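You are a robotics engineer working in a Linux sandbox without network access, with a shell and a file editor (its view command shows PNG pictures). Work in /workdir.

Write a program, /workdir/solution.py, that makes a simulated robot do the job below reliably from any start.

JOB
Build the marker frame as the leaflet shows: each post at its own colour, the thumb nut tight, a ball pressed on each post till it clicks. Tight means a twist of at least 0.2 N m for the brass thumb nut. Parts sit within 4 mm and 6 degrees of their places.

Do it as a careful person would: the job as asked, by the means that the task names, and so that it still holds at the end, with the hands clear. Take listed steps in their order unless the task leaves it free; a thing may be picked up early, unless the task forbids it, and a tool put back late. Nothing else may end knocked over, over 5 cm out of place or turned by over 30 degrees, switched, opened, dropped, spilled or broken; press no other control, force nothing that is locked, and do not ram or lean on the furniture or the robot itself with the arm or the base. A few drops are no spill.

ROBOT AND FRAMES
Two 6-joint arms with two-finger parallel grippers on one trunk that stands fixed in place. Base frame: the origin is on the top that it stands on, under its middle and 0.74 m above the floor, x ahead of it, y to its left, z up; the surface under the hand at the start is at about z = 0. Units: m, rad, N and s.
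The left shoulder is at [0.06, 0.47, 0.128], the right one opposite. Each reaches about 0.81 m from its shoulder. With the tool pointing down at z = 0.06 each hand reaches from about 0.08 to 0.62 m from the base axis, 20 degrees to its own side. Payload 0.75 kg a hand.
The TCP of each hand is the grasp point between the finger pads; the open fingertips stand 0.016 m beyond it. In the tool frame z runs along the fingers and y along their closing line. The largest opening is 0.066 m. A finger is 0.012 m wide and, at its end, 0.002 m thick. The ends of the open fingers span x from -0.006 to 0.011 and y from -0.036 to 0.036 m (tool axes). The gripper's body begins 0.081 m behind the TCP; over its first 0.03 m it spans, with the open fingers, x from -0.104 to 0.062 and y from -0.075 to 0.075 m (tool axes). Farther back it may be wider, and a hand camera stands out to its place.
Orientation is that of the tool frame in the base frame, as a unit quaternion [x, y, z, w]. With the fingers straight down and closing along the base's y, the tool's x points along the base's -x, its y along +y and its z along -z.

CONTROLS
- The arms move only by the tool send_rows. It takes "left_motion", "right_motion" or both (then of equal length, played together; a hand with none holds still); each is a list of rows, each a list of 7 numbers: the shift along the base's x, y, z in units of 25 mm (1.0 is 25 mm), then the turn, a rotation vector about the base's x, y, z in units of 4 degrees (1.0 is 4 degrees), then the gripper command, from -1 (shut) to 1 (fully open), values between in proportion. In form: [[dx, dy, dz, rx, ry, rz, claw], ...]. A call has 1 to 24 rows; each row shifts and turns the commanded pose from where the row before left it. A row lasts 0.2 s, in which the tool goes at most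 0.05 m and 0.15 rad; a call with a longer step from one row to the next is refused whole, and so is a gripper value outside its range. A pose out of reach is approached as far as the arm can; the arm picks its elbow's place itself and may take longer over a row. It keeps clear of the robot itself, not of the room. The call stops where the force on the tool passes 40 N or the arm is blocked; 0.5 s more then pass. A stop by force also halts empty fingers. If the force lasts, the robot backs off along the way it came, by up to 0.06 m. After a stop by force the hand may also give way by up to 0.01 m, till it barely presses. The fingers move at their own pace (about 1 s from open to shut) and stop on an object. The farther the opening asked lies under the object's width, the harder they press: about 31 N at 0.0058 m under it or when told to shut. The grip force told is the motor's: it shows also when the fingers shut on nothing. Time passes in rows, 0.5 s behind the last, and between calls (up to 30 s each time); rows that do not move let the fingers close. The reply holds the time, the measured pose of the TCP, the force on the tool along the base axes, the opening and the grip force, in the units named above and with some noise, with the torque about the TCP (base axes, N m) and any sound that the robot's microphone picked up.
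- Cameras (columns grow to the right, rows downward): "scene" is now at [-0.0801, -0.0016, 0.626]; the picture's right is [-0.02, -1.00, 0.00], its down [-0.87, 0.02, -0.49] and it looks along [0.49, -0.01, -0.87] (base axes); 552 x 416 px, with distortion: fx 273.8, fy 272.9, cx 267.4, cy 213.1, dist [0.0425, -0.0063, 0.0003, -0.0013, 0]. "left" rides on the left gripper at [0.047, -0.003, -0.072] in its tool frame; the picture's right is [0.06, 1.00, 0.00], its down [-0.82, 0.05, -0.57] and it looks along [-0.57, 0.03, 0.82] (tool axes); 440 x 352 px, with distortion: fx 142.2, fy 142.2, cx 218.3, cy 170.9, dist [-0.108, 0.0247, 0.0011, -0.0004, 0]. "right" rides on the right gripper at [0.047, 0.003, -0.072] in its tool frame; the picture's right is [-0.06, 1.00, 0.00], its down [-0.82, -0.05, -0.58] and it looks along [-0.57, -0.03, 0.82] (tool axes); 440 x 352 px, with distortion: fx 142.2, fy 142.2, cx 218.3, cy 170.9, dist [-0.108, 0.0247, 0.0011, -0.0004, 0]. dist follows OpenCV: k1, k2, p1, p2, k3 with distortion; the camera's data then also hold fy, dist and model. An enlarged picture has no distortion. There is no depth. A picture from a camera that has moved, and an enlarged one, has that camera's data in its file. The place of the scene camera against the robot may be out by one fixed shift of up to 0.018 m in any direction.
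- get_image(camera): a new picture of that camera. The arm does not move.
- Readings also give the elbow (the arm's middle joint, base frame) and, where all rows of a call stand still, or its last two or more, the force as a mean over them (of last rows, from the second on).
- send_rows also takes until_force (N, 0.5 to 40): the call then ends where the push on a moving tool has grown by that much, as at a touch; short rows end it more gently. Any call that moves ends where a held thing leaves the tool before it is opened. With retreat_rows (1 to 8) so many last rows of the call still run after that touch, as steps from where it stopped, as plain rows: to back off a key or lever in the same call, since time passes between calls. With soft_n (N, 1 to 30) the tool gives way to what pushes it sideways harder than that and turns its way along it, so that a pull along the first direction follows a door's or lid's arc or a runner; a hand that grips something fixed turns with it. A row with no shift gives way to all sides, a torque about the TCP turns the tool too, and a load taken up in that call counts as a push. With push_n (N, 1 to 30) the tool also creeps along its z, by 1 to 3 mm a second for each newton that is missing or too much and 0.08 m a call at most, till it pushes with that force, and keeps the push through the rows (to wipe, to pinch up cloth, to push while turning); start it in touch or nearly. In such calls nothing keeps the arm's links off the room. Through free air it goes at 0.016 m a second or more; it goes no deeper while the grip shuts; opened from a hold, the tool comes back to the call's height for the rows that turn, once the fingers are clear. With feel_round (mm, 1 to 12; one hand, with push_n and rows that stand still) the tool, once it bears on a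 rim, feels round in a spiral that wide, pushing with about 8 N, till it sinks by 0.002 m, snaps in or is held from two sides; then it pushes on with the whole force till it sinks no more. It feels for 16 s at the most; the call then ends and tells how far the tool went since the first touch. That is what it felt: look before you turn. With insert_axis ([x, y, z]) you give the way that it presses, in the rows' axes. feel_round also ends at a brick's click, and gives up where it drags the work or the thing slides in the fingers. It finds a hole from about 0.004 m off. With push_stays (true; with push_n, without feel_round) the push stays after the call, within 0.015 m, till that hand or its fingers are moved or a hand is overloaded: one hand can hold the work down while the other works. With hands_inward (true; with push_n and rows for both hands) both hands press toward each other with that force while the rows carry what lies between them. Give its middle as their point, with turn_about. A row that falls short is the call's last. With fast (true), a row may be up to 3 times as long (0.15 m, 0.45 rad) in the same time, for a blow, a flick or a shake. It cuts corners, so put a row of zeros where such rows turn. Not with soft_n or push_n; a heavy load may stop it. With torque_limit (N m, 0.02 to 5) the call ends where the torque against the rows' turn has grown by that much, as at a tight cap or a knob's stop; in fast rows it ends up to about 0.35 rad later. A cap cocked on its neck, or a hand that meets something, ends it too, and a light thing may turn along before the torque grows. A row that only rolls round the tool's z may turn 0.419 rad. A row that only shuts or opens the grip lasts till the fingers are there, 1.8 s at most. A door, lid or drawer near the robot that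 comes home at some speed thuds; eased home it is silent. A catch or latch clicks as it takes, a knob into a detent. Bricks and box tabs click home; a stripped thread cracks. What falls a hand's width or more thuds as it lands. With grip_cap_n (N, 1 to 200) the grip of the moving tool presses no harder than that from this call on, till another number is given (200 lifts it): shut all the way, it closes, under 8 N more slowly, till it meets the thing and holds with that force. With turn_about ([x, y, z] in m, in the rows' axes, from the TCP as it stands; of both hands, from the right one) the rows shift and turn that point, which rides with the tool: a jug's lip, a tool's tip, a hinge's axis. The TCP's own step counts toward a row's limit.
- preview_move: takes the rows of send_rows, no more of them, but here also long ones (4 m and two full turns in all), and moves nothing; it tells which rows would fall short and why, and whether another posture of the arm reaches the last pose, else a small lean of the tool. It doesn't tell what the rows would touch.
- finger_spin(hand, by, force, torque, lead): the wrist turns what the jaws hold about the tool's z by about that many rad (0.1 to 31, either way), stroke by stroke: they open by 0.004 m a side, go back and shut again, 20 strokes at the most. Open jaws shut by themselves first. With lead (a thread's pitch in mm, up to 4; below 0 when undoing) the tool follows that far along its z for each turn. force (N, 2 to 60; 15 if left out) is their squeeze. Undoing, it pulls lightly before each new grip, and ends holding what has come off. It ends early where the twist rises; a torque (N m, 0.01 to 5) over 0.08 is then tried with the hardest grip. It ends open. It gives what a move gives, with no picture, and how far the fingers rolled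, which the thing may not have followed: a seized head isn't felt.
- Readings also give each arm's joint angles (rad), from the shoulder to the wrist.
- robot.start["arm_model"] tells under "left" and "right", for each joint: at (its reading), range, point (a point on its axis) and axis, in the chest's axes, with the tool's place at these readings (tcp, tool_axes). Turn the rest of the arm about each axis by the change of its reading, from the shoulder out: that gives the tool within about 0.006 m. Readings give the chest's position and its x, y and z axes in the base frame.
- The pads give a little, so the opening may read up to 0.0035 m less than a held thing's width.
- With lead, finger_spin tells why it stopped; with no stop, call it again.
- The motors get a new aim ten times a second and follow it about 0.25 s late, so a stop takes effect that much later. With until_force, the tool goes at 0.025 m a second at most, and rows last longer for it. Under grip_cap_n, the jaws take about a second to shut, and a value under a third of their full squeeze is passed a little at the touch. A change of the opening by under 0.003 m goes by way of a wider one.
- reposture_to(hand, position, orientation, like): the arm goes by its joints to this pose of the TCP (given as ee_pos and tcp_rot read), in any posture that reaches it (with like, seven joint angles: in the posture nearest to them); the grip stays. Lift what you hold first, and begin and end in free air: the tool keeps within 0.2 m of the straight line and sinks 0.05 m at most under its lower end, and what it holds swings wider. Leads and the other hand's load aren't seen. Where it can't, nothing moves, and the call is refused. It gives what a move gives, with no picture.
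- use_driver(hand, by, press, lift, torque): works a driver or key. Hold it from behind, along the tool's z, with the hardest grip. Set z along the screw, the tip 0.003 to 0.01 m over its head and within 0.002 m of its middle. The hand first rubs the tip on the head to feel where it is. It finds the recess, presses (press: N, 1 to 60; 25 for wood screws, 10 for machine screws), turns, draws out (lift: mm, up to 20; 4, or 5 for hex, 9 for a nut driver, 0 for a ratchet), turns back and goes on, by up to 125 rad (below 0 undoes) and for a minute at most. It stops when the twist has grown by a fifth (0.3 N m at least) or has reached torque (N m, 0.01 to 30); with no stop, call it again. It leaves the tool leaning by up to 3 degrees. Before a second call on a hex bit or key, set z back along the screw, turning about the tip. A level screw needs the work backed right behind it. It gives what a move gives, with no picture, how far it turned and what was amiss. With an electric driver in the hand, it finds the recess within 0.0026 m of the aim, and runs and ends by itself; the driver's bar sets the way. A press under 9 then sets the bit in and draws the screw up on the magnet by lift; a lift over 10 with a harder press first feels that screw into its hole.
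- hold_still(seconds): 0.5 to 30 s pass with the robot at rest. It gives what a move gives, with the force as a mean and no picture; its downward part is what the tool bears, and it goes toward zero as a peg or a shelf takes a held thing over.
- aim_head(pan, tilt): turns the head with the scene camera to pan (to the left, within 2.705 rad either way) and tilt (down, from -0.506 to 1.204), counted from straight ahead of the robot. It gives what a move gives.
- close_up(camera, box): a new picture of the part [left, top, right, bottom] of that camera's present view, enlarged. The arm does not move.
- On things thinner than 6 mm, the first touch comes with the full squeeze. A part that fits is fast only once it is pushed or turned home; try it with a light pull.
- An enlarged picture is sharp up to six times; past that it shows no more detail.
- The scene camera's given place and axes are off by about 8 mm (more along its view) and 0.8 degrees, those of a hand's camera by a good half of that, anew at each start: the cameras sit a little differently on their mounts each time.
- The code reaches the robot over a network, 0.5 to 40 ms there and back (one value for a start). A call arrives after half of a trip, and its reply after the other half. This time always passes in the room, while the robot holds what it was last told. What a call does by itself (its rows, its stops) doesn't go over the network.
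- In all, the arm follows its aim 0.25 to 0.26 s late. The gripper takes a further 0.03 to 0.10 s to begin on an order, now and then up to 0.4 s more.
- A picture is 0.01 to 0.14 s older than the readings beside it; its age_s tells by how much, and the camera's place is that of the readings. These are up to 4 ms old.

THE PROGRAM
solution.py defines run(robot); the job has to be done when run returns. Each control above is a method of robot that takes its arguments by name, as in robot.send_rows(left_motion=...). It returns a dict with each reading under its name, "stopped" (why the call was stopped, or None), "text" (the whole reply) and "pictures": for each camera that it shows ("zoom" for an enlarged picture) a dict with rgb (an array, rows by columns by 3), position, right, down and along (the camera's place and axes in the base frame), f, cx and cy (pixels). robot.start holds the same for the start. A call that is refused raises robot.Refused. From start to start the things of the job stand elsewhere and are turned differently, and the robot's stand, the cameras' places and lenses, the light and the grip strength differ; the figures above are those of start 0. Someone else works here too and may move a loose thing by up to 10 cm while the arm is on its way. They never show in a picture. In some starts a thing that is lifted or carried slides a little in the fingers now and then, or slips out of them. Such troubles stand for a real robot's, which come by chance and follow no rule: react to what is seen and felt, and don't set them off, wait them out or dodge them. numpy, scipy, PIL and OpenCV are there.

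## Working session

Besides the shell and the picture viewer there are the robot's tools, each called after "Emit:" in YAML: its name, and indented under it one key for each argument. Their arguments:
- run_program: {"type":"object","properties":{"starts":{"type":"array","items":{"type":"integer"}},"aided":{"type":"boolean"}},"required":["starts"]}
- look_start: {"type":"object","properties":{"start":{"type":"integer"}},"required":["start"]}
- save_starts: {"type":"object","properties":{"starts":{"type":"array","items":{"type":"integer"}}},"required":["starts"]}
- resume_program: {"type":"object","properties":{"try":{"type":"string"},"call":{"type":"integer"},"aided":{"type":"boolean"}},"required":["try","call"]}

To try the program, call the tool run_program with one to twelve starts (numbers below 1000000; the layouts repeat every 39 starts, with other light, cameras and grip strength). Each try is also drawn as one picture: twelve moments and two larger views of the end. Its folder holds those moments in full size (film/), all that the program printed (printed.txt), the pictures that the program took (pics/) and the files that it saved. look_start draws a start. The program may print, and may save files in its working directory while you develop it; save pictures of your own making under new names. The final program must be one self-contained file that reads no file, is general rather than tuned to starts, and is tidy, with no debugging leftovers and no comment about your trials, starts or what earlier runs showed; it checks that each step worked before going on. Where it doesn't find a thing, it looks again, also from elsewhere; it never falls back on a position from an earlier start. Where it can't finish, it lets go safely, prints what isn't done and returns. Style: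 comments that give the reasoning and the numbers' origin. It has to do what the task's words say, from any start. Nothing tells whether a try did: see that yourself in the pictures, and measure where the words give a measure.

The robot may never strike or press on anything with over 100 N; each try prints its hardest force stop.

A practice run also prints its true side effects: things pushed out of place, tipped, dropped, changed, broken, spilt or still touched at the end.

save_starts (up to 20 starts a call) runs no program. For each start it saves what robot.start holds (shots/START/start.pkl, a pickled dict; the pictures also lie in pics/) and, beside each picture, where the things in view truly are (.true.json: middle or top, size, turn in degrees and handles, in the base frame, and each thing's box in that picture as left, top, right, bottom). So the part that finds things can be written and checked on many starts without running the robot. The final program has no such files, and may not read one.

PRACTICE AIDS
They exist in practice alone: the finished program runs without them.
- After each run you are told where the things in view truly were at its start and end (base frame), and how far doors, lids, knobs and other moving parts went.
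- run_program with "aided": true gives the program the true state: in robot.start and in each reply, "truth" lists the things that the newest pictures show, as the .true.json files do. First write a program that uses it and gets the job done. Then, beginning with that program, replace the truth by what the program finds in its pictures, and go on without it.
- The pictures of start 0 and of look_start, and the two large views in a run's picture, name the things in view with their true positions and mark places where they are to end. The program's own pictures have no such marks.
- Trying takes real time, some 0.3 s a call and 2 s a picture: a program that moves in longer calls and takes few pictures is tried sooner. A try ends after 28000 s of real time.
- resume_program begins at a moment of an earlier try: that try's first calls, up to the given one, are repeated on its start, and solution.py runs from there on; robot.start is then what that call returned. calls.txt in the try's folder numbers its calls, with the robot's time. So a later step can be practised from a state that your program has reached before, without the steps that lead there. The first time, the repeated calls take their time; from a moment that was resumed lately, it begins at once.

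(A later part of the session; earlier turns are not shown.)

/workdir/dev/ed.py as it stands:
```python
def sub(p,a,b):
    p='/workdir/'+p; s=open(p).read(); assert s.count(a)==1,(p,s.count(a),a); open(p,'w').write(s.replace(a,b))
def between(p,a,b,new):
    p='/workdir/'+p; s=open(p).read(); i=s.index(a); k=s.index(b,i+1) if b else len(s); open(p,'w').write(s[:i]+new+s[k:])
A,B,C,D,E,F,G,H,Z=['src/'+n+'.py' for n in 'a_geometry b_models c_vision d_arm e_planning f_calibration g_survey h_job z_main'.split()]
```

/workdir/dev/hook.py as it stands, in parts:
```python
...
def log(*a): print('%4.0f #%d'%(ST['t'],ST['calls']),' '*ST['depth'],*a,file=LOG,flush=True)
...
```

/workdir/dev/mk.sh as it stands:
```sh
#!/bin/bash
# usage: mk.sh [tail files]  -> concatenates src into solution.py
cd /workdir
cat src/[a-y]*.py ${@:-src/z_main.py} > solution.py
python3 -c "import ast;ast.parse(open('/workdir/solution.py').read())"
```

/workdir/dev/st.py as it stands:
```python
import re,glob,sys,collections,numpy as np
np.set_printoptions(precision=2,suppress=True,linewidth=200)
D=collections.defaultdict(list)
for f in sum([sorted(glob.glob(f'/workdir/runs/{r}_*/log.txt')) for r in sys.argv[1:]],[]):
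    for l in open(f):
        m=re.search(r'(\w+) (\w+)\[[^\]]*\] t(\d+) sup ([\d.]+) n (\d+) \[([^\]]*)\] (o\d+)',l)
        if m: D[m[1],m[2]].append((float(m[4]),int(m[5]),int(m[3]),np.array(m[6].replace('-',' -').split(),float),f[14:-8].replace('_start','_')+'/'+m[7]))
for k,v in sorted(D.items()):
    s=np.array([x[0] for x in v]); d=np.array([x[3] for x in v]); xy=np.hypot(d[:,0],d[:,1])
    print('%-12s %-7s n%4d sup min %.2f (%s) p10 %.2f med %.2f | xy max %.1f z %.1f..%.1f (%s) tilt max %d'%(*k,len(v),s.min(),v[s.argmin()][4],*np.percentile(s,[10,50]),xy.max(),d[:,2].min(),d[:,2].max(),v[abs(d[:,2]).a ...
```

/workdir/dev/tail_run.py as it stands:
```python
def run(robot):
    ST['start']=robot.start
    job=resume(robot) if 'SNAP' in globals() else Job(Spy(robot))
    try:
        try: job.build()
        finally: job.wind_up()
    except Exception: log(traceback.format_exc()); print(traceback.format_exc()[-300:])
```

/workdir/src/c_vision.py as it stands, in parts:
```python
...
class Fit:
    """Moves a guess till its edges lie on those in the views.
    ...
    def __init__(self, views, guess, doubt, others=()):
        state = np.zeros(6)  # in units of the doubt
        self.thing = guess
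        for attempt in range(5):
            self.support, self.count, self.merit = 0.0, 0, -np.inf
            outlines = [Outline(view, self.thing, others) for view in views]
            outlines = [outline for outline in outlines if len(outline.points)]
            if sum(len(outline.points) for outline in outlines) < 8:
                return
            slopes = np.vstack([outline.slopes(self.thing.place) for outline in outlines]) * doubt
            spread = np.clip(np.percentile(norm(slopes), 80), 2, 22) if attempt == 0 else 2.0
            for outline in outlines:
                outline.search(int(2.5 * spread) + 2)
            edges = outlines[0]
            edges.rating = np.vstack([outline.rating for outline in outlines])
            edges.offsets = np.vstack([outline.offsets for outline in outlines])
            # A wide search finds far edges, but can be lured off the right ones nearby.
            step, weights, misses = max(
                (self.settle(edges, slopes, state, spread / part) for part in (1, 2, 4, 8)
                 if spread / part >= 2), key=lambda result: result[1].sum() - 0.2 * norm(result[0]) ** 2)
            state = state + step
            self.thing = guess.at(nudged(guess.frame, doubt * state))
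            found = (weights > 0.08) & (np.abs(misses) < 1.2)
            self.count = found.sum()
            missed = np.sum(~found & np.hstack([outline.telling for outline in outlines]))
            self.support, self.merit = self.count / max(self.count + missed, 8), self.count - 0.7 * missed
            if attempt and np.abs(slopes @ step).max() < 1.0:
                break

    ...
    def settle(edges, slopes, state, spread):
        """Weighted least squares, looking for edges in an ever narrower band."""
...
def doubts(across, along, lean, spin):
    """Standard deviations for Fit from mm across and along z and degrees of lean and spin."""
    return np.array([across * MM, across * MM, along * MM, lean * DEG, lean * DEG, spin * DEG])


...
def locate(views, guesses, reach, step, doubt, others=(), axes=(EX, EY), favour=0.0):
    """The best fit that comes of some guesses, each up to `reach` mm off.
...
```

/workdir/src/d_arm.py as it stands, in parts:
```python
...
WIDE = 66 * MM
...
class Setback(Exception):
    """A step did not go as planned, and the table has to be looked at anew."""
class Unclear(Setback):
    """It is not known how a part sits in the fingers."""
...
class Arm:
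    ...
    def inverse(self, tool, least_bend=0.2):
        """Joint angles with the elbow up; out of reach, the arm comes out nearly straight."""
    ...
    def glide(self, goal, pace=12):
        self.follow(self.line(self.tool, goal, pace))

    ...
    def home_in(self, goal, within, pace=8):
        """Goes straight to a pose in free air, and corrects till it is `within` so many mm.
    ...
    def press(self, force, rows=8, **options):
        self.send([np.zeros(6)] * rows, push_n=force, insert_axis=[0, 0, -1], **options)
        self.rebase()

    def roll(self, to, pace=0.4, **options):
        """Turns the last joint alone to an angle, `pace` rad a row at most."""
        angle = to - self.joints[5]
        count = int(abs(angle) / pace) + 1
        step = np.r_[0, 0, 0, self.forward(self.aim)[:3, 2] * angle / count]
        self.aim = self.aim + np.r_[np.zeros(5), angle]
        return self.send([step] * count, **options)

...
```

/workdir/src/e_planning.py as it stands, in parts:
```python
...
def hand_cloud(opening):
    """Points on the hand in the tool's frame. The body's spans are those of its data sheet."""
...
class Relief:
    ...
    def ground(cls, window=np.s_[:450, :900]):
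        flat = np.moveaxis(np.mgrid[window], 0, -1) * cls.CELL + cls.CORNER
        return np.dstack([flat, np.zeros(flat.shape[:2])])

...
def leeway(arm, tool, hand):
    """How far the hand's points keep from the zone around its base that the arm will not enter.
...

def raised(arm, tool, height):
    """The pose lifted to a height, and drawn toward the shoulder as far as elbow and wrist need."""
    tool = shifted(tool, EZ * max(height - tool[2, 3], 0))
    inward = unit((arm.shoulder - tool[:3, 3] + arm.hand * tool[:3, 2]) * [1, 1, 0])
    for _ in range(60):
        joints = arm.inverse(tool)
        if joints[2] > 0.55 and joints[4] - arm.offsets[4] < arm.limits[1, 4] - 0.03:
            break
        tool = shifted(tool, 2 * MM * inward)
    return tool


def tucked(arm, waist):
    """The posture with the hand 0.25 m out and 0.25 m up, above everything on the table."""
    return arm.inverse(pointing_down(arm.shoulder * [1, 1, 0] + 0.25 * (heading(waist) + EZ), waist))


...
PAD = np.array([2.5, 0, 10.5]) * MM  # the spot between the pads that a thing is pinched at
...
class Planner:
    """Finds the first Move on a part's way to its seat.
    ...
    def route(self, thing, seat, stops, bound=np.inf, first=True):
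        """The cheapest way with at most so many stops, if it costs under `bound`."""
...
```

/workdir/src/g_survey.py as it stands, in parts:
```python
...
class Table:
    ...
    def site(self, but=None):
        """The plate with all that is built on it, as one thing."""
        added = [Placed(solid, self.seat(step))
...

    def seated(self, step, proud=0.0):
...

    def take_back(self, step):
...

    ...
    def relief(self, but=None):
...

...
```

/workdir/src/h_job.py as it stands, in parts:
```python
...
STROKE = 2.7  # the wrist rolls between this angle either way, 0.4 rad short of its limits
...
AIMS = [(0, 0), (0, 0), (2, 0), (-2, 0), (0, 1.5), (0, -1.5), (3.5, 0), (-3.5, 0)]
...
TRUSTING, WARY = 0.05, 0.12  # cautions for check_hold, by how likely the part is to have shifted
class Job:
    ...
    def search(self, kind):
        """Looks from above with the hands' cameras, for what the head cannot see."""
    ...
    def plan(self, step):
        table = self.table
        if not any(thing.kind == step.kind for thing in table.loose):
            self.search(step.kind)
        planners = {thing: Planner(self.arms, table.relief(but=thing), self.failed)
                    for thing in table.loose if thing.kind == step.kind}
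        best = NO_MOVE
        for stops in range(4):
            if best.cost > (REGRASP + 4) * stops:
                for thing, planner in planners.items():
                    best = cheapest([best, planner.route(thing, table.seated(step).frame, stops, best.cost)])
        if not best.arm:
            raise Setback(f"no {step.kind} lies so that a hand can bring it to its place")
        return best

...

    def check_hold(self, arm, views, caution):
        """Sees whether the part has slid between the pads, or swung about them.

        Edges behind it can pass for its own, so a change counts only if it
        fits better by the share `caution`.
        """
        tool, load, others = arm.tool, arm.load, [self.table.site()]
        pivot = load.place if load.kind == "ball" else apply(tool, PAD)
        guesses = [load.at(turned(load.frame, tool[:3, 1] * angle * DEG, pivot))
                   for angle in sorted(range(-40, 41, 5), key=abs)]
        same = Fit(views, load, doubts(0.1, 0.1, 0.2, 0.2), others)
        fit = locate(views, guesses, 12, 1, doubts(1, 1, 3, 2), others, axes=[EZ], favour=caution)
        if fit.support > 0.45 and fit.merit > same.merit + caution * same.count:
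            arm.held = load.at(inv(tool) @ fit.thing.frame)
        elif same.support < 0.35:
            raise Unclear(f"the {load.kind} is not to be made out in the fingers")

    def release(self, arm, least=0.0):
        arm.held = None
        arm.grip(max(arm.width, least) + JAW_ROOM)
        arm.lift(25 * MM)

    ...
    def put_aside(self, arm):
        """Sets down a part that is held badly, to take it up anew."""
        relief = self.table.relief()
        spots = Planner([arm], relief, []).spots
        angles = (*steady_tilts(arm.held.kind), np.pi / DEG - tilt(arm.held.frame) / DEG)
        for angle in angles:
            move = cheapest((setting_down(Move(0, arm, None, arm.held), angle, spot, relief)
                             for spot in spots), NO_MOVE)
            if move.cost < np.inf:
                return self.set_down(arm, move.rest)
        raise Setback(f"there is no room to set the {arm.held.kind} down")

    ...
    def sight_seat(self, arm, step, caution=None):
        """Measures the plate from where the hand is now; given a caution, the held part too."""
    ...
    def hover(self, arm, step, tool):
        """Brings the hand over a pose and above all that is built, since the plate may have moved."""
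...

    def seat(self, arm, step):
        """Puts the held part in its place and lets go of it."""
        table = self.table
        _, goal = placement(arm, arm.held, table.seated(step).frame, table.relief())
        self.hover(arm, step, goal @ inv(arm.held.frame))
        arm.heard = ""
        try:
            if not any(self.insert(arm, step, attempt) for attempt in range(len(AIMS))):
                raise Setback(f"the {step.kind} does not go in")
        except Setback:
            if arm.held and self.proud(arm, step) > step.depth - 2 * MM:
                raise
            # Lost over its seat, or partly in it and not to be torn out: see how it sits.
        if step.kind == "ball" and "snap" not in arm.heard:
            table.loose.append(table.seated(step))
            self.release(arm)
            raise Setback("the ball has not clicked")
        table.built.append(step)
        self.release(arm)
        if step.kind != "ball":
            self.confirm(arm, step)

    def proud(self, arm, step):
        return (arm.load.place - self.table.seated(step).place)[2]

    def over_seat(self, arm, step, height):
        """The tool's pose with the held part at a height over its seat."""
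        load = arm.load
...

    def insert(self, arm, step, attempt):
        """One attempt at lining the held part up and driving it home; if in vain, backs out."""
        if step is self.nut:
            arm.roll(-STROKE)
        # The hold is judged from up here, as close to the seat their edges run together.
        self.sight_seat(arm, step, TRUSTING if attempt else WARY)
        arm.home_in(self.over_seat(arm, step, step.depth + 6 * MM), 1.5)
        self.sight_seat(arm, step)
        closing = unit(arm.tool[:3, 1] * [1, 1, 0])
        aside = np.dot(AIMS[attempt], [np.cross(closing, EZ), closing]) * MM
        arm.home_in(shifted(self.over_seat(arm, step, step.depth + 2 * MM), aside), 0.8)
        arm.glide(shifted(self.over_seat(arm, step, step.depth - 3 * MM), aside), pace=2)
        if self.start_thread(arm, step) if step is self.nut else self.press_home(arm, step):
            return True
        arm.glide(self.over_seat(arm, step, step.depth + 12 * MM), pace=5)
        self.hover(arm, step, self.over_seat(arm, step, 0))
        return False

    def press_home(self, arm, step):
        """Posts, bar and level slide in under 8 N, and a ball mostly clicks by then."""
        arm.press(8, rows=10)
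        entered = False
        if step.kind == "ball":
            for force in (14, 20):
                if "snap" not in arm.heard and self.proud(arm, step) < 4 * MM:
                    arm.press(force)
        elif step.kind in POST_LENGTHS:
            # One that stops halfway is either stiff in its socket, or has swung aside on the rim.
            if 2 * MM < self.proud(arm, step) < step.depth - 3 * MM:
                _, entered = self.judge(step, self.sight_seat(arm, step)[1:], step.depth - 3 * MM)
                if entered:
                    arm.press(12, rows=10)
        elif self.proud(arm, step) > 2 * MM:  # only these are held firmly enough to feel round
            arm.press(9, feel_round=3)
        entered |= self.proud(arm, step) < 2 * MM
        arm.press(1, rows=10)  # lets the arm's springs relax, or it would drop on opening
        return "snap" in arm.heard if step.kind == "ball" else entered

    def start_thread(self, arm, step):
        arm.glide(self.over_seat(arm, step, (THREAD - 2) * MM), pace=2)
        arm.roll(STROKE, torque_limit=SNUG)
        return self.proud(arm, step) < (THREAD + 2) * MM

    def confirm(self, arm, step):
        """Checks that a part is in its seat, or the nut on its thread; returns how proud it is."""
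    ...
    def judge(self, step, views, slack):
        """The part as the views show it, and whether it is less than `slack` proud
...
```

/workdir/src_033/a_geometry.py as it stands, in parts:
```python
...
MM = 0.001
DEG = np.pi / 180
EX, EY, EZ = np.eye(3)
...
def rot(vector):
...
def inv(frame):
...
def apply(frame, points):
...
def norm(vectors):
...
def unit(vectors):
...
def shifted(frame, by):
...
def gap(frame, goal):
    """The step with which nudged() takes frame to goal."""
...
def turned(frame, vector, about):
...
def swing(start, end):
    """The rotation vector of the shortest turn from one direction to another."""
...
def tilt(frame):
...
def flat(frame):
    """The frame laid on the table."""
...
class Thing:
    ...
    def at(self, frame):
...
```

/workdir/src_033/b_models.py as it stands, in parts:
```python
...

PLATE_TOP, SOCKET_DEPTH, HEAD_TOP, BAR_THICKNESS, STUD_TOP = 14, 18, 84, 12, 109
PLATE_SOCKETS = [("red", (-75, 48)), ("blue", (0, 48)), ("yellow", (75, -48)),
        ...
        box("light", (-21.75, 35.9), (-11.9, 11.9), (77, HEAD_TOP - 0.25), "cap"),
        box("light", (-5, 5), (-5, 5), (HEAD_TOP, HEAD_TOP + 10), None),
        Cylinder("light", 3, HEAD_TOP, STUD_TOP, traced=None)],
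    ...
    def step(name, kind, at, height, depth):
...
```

```bash
cd /workdir; for f in $(grep -l feel_round runs/0{28,32,33,34}_*/log.txt | grep -v 111); do echo $f; grep -B2 -A2 feel_round $f | cut -c1-260 | grep -v "push_n': 1}" ; done | cut -c1-250 | head -60; sed -n 28,75p runs/034_start111/log.txt | cut -c1-200
```

```text
runs/028_start79/log.txt
 673 #577  mouth [ 1.   2.  22.9  0.4 -0.1 -0.1] 0.4
 676 #578  {'push_n': 8} F [3.4, 8.0, 5.1] T [-0.45, 0.03, 0.0] w 0.0237 []
 688 #579  {'push_n': 9, 'feel_round': 3} F [0.2, 0.2, 1.4] T [0.04, 0.02, -0.02] w 0.0234 ['stopped in row 8 (right hand): it sank and bears again, or is held from two sides; the commanded pose is now the measured one']
 691 #580  home True [ 1.1  2.  -2.9  3.4 -0.5 -0.4]
runs/028_start83/log.txt
 157 #133  mouth [ 0.9  1.5  3.5  0.3 -0.2 -0. ] 6.8
 160 #134  {'push_n': 8} F [-0.3, -3.2, 10.8] T [-0.25, 0.03, 0.03] w 0.0226 []
 174 #135  {'push_n': 9, 'feel_round': 3} F [-1.4, -3.7, -0.9] T [0.19, -0.14, -0.04] w 0.0226 ['stopped in row 8 (right hand): it sank and bears again, or is held from two sides; the commanded pose is now the measured one']
 177 #136  home True [ 0.3  0.5  0.7  2.3 -0.8 -0. ]
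runs/028_start85/log.txt
 150 #148  mouth [ 0.5 -0.6  2.8  0.1 -0.1  0. ] 4.0
 153 #149  {'push_n': 8} F [-3.6, 5.1, 9.3] T [-0.07, -0.1, 0.04] w 0.0225 []
 169 #150  {'push_n': 9, 'feel_round': 3} F [4.2, -11.2, 10.9] T [0.27, 0.05, -0.04] w 0.0225 []
 172 #151  home True [-1.1 -0.  -1.1 -0.1 -0.5 -0. ]
runs/028_start97/log.txt
 260 #183  mouth [-0.2 -0.9  3.9 -0.3 -0.1 -0. ] 9.7
 263 #184  {'push_n': 8} F [-1.7, 10.0, 10.5] T [0.04, 0.12, 0.0] w 0.0226 []
 275 #185  {'push_n': 9, 'feel_round': 3} F [-2.8, 2.7, 4.4] T [0.02, 0.16, 0.03] w 0.0226 ['stopped in row 8 (left hand): it sank and bears again, or is held from two sides; the commanded pose is now the measured one']
 278 #186  home True [-0.3 -0.6  0.2 -0.2 -0.6  0. ]
runs/032_start22/log.txt
 147 #125  mouth [ 0.8 -0.5  3.4 -0.  -0.1 -0. ] 3.4
 150 #126  {'push_n': 8} F [-0.9, 1.9, 9.0] T [0.15, 0.07, -0.08] w 0.0225 []
 157 #127  {'push_n': 9, 'feel_round': 3} F [0.1, 1.7, 5.7] T [-0.03, -0.07, -0.02] w 0.0225 ['stopped in row 8 (left hand): it sank and bears again, or is held from two sides; the commanded pose is now the measured one']
 160 #128  home True [ 0.5 -0.6 -1.1 -0.   0.3  0. ]
runs/032_start25/log.txt
 657 #584  mouth [ 0.2  0.8 22.5  0.4  0.1  0. ] 0.7
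 659 #585  {'push_n': 8} F [1.1, 4.6, 8.2] T [-0.29, 0.22, -0.05] w 0.0235 []
 664 #586  {'push_n': 9, 'feel_round': 3} F [-4.1, -8.7, -4.0] T [0.14, -0.2, -0.04] w 0.0235 ['stopped in row 8 (right hand): it sank and bears again, or is held from two sides; the commanded pose is now the measured one']
 666 #587  home False [-0.3  1.   1.9  1.  -1.   0.4]
runs/032_start28/log.txt
 209 #183  mouth [ 0.1  0.5  2.3  0.2  0.1 -0. ] 6.0
 212 #184  {'push_n': 8} F [-2.6, -3.0, 11.1] T [-0.2, 0.09, -0.02] w 0.0224 []
 217 #185  {'push_n': 9, 'feel_round': 3} F [-4.4, -8.7, -1.4] T [0.21, -0.09, 0.01] w 0.0224 ['stopped in row 8 (right hand): it sank and bears again, or is held from two sides; the commanded pose is now the measured one']
 219 #186  home True [-0.2  0.6 -0.9 -0.   0.   0. ]
runs/032_start82/log.txt
 144 #128  mouth [ 1.3 -1.   3.4 -0.1 -0.5 -0. ] 2.5
 146 #129  {'push_n': 8} F [-2.3, 3.5, 10.3] T [0.14, 0.11, -0.05] w 0.0225 []
 159 #130  {'push_n': 9, 'feel_round': 3} F [1.3, -1.5, 3.6] T [0.15, 0.14, -0.02] w 0.0225 ['stopped in row 8 (left hand): it sank and bears again, or is held from two sides; the commanded pose is now the measured one']
 162 #131  home True [ 0.2 -1.  -0.5 -1.8 -1.5 -0. ]
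runs/033_start36/log.txt
 963 #779  mouth [-0.1 -0.7 23.7  0.1 -0.   0.1] 0.9
 966 #780  {'push_n': 8} F [2.1, -7.7, 9.2] T [0.45, 0.14, 0.03] w 0.0232 []
 968 #781  {'push_n': 9, 'feel_round': 3} F [-1.2, 5.8, -2.9] T [-0.27, -0.1, 0.0] w 0.0232 ['stopped in row 8 (left hand): it sank and bears again, or is held from two sides; the commanded pose is now the measured one']
 971 #782  home True [ 0.6  0.5 -1.  -1.1 -0.5  0.1]
runs/034_start100/log.txt
 153 #151  mouth [ 1.5 -2.   4.6 -0.3 -0.3 -0. ] 7.1
 156 #152  {'push_n': 8} F [2.1, -1.5, 9.1] T [0.11, 0.08, -0.09] w 0.0224 []
 162 #153  {'push_n': 9, 'feel_round': 3} F [2.5, -1.8, 3.5] T [0.23, 0.15, -0.11] w 0.0224 ['stopped in row 8 (left hand): it sank and bears again, or is held from two sides; the commanded pose is now the measured one']
 165 #154  home True [-0.1 -0.7 -0.4 -1.5 -0.9  0. ]
runs/034_start107/log.txt
 148 #130  mouth [ 0.7 -1.4  3.7 -0.5 -0.2  0. ] 7.2
 150 #131  {'push_n': 8} F [-1.4, 3.9, 9.6] T [-0.01, 0.01, 0.05] w 0.0224 []
 158 #132  {'push_n': 9, 'feel_round': 3} F [-0.7, -0.7, 4.0] T [-0.19, -0.06, 0.0] w 0.0224 ['stopped in row 8 (left hand): it sank and bears again, or is held from two sides; the commanded pose is now the measured one']
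 161 #133  home True [-0.  -0.4 -0.4  0.1 -0.1 -0. ]
 127 #110  take level[155  94  -1] t0 sup 0.81 n 178 [-0.1 -0.4  0.6 -1.1 -0.1  0. ] o014
 127 #110  same sup 0.98 n 127
 132 #115  same sup 0.12 n 16
 132 #115  check_hold level[155  96  24] t1 sup 0.79 n 104 [ 0.6 -0.   1.5  0.5  0.6 -0. ] o015
 132 #115  held w 22.4 33.0 [-1.2  0.3 -2.8 -0.2  0.8  0.1]
 144 #124  same sup 0.88 n 73
 144 #124  check_hold level[361  -9 128] t0 sup 0.88 n 73 [ 0.  -0.1 -0.  -0.1 -0.3 -0. ] o016
 144 #124  sight_seat plate[301 -21   1] t1 sup 0.93 n 638 [ 1.5 -0.6  1.   0.5 -0.3 -0.1] o017
 150 #131  sight_seat plate[300 -21   1] t0 sup 0.91 n 367 [-0.7  0.1  0.4 -0.4  0.5  0.2] o018
 152 #133  mouth [-0.2 -0.1  2.6 -0.1  0.1  0. ] 2.1
 155 #134  {'push_n': 8} F [2.7, -1.2, 12.0] T [0.19, 0.03, -0.01] w 0.0224 []
 171 #135  {'push_n': 9, 'feel_round': 3} F [0.1, -2.5, 15.3] T [0.38, 0.23, -0.13] w 0.0224 []
 174 #136  {'push_n': 1} F [-4.3, 1.6, 4.8] T [0.18, 0.09, -0.06] w 0.0224 []
 174 #136  home False [-0.3  0.1  2.7 -1.8 -0.   0. ]
 179 #142  same sup 0.87 n 73
 179 #142  check_hold level[360  -7 131] t0 sup 0.87 n 72 [-0.1 -0.1 -0.1  0.1 -0.1 -0. ] o019
 179 #142  sight_seat plate[300 -21   1] t1 sup 0.92 n 636 [ 0.3  0.4 -0.1  0.4 -0.5 -0.2] o020
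 185 #148  sight_seat plate[300 -21   1] t0 sup 0.91 n 378 [-0.4 -0.  -0.1 -0.2  0.5  0.1] o021
 189 #152  mouth [-0.2 -0.1  2.5 -0.4  0.1  0. ] 8.1
 191 #153  {'push_n': 8} F [2.1, -1.1, 9.0] T [0.09, 0.05, -0.02] w 0.0224 []
 208 #154  {'push_n': 9, 'feel_round': 3} F [-0.4, 0.8, 12.8] T [0.18, 0.08, -0.04] w 0.0224 []
 210 #155  {'push_n': 1} F [-8.7, 9.8, 4.6] T [-0.12, -0.06, 0.09] w 0.0224 []
 210 #155  home False [ 0.2 -0.9  2.8 -0.5  0.8  0. ]
 216 #162  same sup 0.88 n 71
 216 #162  check_hold level[359  -8 128] t1 sup 0.89 n 73 [ 0.3  0.1  0.2  0.8 -1.  -0. ] o022
 216 #162  sight_seat plate[301 -21   1] t1 sup 0.93 n 643 [ 0.5 -0.5 -0.1  0.2 -0.4 -0.1] o023
 224 #170  sight_seat plate[300 -21   1] t0 sup 0.90 n 380 [-0.5  0.4  0.2 -0.2  0.4 -0. ] o024
 230 #177  mouth [-0.8 -1.2  3.5 -0.1 -0.  -0. ] 4.6
 232 #178  {'push_n': 8} F [-2.1, 5.4, 10.3] T [-0.02, -0.06, 0.01] w 0.0224 []
 249 #179  {'push_n': 9, 'feel_round': 3} F [-1.4, -2.1, 12.2] T [0.09, -0.02, 0.02] w 0.0224 []
 251 #180  {'push_n': 1} F [-0.4, -4.3, 4.8] T [-0.11, 0.01, 0.0] w 0.0224 []
 251 #180  home False [-0.4  0.1  2.6 -1.5 -0.   0. ]
 258 #188  same sup 0.86 n 71
 258 #188  check_hold level[359  -9 127] t1 sup 0.90 n 72 [-0.3 -0.3 -0.2 -0.6  0.7  0. ] o025
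 258 #188  sight_seat plate[300 -21   1] t0 sup 0.92 n 637 [ 0.3 -0.   0.   0.2 -0.3  0.2] o026
 264 #194  sight_seat plate[300 -20   1] t0 sup 0.92 n 378 [-0.5  0.4 -0.2 -0.3  0.3  0.1] o027
 268 #198  mouth [ 1.2  1.8  4.7 -0.4  0.1  0. ] 10.7
 270 #199  {'push_n': 8} F [4.1, -3.2, 9.2] T [0.23, 0.0, -0.05] w 0.0224 []
 287 #200  {'push_n': 9, 'feel_round': 3} F [-0.2, -3.3, 10.3] T [-0.03, 0.01, 0.13] w 0.0224 []
 289 #201  {'push_n': 1} F [2.7, -7.7, 6.3] T [-0.07, 0.17, -0.01] w 0.0224 []
 289 #201  home False [-0.4 -0.5  2.3 -0.8  0.1  0. ]
 295 #207  same sup 0.89 n 73
 295 #207  check_hold level[361 -11 128] t1 sup 0.88 n 72 [ 0.3  0.2  0.2  0.9 -0.7 -0. ] o028
 295 #207  sight_seat plate[300 -21   1] t0 sup 0.94 n 643 [ 0.3 -0.4  0.2  0.3 -0.3 -0. ] o029
 300 #213  sight_seat plate[300 -21   1] t0 sup 0.91 n 347 [-0.1  0.  -0.2 -0.4  0.4  0.1] o030
 306 #220  mouth [ 1.9 -1.7  5.2 -0.5 -0.4  0. ] 3.6
 308 #221  {'push_n': 8} F [4.0, -3.8, 10.4] T [0.16, -0.03, -0.04] w 0.0224 []
 321 #222  {'push_n': 9, 'feel_round': 3} F [6.6, -7.8, 4.3] T [0.15, 0.02, -0.1] w 0.0224 ['stopped in row 8 (left hand): it sank and bears again, or is held from two sides; the commanded pose is now
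```

```bash
cd /workdir; python3 dev/st.py 032 034 | grep check_hold; cp -r src src_034; cd dev; cat > e45.py <<'E'
from ed import *
between(H,'    def check_hold(self','    def release(self','''    def check_hold(self, arm, views, caution):
        """Sees whether the part has slid between the pads, or swung about them as well.

        Edges behind it can pass for its own, so each bolder account counts
        only if it fits better than the plainer ones by the share `caution`.
        """
        tool, load, others = arm.tool, arm.load, [self.table.site()]
        pivot, most = (load.place, 90) if load.kind == "ball" else (apply(tool, PAD), 40)
        guesses = [load.at(turned(load.frame, tool[:3, 1] * angle * DEG, pivot))
                   for angle in sorted(np.linspace(-most, most, 17), key=abs)]
        same = Fit(views, load, doubts(0.1, 0.1, 0.2, 0.2), others)
        slid = locate(views, [load], 12, 1, doubts(1, 1, 0.2, 0.2), others, axes=[EZ])
        swung = locate(views, guesses, 12, 1, doubts(1, 1, 3, 2), others, axes=[EZ], favour=caution)
        for fit, to_beat in ((swung, max(slid.merit, same.merit)), (slid, same.merit)):
            if fit.support > 0.45 and fit.merit > to_beat + caution * fit.count:
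                arm.held = load.at(inv(tool) @ fit.thing.frame)
                return
        if same.support < 0.35:
            raise Unclear(f"the {load.kind} is not to be made out in the fingers")

''')
sub(H,'''        table = self.table
        if not any(thing.kind == step.kind for thing in table.loose):
            self.search(step.kind)
        planners = {thing: Planner(self.arms, table.relief(but=thing), self.failed)
                    for thing in table.loose if thing.kind == step.kind}
''','''        table, seat = self.table, self.table.seated(step)
        if not any(thing.kind == step.kind for thing in table.loose):
            self.search(step.kind)
        things = [thing for thing in table.loose if thing.kind == step.kind]
        in_the_way = [thing for thing in things if norm((thing.place - seat.place)[:2]) < 15 * MM]
        planners = {thing: Planner(self.arms, table.relief(but=thing), self.failed)
                    for thing in in_the_way or things}
''')
sub(H,'planner.route(thing, table.seated(step).frame, stops, best.cost)','planner.route(thing, seat.frame, stops, best.cost)')
sub(H,'Planner([arm], relief, []).spots','Planner(self.arms, relief, []).spots')
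between(H,'    def insert(self','    def start_thread','''    def insert(self, arm, step, attempt):
        """One attempt at lining the held part up and driving it home; if in vain, backs out."""
        if step is self.nut:
            arm.roll(-STROKE)
        # The hold is judged from up here, as close to the seat their edges run together.
        planned = arm.held.axis
        self.sight_seat(arm, step, TRUSTING if attempt else WARY)
        if norm(swing(planned, arm.held.axis)) > 12 * DEG:  # the hand might not have room, leaning so
            raise Setback(f"the {step.kind} has swung in the fingers")
        arm.home_in(self.over_seat(arm, step, step.depth + 6 * MM), 1.5)
        self.sight_seat(arm, step)
        closing = unit(arm.tool[:3, 1] * [1, 1, 0])
        aside = np.dot(AIMS[attempt], [np.cross(closing, EZ), closing]) * MM
        mouth = shifted(self.over_seat(arm, step, step.depth + 2 * MM), aside)
        arm.home_in(mouth, 0.8)
        if norm(gap(arm.tool, mouth)[:2]) > 5 * MM:
            raise Setback(f"the {arm.side} arm does not get the {step.kind} over its seat")
        arm.glide(shifted(self.over_seat(arm, step, step.depth - 3 * MM), aside), pace=2)
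        if self.start_thread(arm, step) if step is self.nut else self.press_home(arm, step):
            return True
        sunk = self.proud(arm, step) < -6 * MM
        arm.glide(self.over_seat(arm, step, step.depth + 12 * MM), pace=5)
        self.hover(arm, step, self.over_seat(arm, step, 0))
        if sunk:
            raise Setback(f"there is nothing under the {step.kind} to take it")
        return False

    def press_home(self, arm, step):
        """Presses the part down, and tells whether it has entered its seat.

        One that has is not pulled out again, as it might take its post or the plate along.
        """
        arm.press(8, rows=10)  # enough for any part that is lined up
        entered = "snap" in arm.heard if step.kind == "ball" else self.proud(arm, step) < 2 * MM
        squat = step.kind in ("level", "bar")  # only these are held firmly enough to feel round
        if not entered and squat:
            arm.press(9, feel_round=3)
        elif not entered and (entered := self.seems_entered(arm, step)):
            arm.press(13, rows=10)
        arm.press(1, rows=10)  # lets the arm's springs relax, or it would drop on opening
        return entered or squat and self.proud(arm, step) < 0.75 * min(step.depth, BOSS_HEIGHT * MM)

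    def seems_entered(self, arm, step):
        """A post or ball that stops partway is either stiff in its seat, or has swung aside on it."""
        slack = step.depth - 2.5 * MM
        if abs(self.proud(arm, step)) > slack:
            return False
        if step.kind == "ball":
            self.sight_seat(arm, step, WARY)
            return tilt(arm.load.frame) < 20 * DEG
        return self.judge(step, self.sight_seat(arm, step)[1:], slack)[1]

''')
sub(B,'PLATE_TOP, SOCKET_DEPTH, HEAD_TOP, BAR_THICKNESS, STUD_TOP = 14, 18, 84, 12, 109','PLATE_TOP, SOCKET_DEPTH, HEAD_TOP, BOSS_HEIGHT, BAR_THICKNESS, STUD_TOP = 14, 18, 84, 10, 12, 109')
sub(B,'(HEAD_TOP, HEAD_TOP + 10)','(HEAD_TOP, HEAD_TOP + BOSS_HEIGHT)')
between(E,'def raised(','def tucked','''def raised(arm, tool, height):
    """The pose lifted to a height, and drawn toward the shoulder as far as elbow and wrist need,
    but not so far that the way up would lead through the arm's base."""
    rise = EZ * max(height - tool[2, 3], 0)
    inward = unit((arm.shoulder - tool[:3, 3] + arm.hand * tool[:3, 2]) * [1, 1, 0])
    for _ in range(60):
        joints = arm.inverse(shifted(tool, rise))
        at_ease = joints[2] > 0.55 and joints[4] - arm.offsets[4] < arm.limits[1, 4] - 0.03
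        if at_ease or leeway(arm, tool, hand_cloud(WIDE)) < 15 * MM:
            break
        tool = shifted(tool, 2 * MM * inward)
    return shifted(tool, rise)


''')
sub(C,'''                (self.settle(edges, slopes, state, spread / part) for part in (1, 2, 4, 8)
                 if spread / part >= 2), key=lambda result: result[1].sum() - 0.2 * norm(result[0]) ** 2)''',
'''                (self.settle(edges, slopes, state, spread / k) for k in (1, 2, 4, 8) if spread / k >= 2),
                key=lambda result: result[1].sum() - 0.2 * norm(result[0]) ** 2)''')
sub(E,'''        flat = np.moveaxis(np.mgrid[window], 0, -1) * cls.CELL + cls.CORNER
        return np.dstack([flat, np.zeros(flat.shape[:2])])''','''        places = np.moveaxis(np.mgrid[window], 0, -1) * cls.CELL + cls.CORNER
        return np.dstack([places, np.zeros(places.shape[:2])])''')
E
python3 e45.py; cd ..; awk 'length>108{print FILENAME": "FNR": "length}' src/*.py; awk 'length>100' src/*.py | wc -l
```

```text
check_hold   ball    n 278 sup min 0.49 (034_105/o073) p10 0.80 med 0.90 | xy max 2.6 z -1.5..4.6 (034_111/o217) tilt max 158
check_hold   bar     n  47 sup min 0.67 (032_22/o089) p10 0.74 med 0.84 | xy max 1.2 z -0.8..5.2 (032_25/o092) tilt max 13
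check_hold   blue    n  96 sup min 0.71 (032_23/o051) p10 0.77 med 0.90 | xy max 3.7 z -2.6..3.0 (032_22/o051) tilt max 5
check_hold   level   n  69 sup min 0.73 (032_25/o016) p10 0.81 med 0.90 | xy max 4.9 z -8.9..2.9 (032_28/o017) tilt max 28
check_hold   nut     n  76 sup min 0.57 (032_23/o098) p10 0.67 med 0.81 | xy max 2.0 z -2.2..3.7 (034_106/o098) tilt max 11
check_hold   red     n  89 sup min 0.71 (032_28/o034) p10 0.80 med 0.88 | xy max 8.5 z -1.9..4.2 (034_100/o148) tilt max 15
check_hold   yellow  n  88 sup min 0.69 (034_100/o160) p10 0.76 med 0.84 | xy max 3.1 z -10.2..2.2 (032_18/o153) tilt max 4
src/e_planning.py: 245: 109
src/e_planning.py: 307: 109
src/e_planning.py: 337: 109
src/e_planning.py: 339: 114
src/f_calibration.py: 47: 110
src/g_survey.py: 222: 110
44
```

```bash
cd /workdir/dev; cat > e46.py <<'E'
from ed import *
sub(H,'''        if step.kind == "ball" and "snap" not in arm.heard:
            table.loose.append(table.seated(step))
            self.release(arm)
            raise Setback("the ball has not clicked")
        table.built.append(step)
        self.release(arm)
        if step.kind != "ball":
            self.confirm(arm, step)
''','''        table.built.append(step)
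        self.release(arm)
        if step.kind != "ball":
            self.confirm(arm, step)
        elif "snap" not in arm.heard:
            table.take_back(step)
            table.loose.append(table.seated(step))
            raise Setback("the ball has not clicked")
''')
E
python3 e46.py; cat > faults2.py <<'E'
FL={'done':set(),'rng':None}
_ch=Job.check_hold
def _c(j,arm,views,caution):
    _ch(j,arm,views,caution)
    if FL['rng'] is None:
        FL['rng']=np.random.default_rng(int(abs(sum(ST['start']['left_ee_pos']))*1e6)); FL['which']=set(FL['rng'].choice([5,6,7,8,13,14],2,replace=False))
    n=len(j.table.built)
    if arm.held.kind=='ball' and n in FL['which'] and sys._getframe(1).f_code.co_name=='sight_seat':
        FL['which'].remove(n); l=arm.load; a=FL['rng'].uniform(6,10); ax=unit(np.cross(arm.tool[:3,1],EZ))*FL['rng'].choice([-1,1])
        ax=rot(EZ*FL['rng'].choice([0,0,90])*DEG)@ax
        arm.held=l.at(inv(arm.tool)@turned(l.frame,ax*a*DEG,l.place)); log('FAULT cock',a,ax@arm.tool[:3,:3])
Job.check_hold=_c
E
cd ..; (python3 dev/p6.py 3 12 19 2>&1 | tail -8); dev/mk.sh dev/hook.py dev/faults2.py dev/tail_run.py
```

```text
3 15s levL9/-12 nutR11/-12> yelL5/-12
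12 13s nutR9/12>
19 41s levL20/155> levL10/45 nutR12/-25> balR13/119>
```

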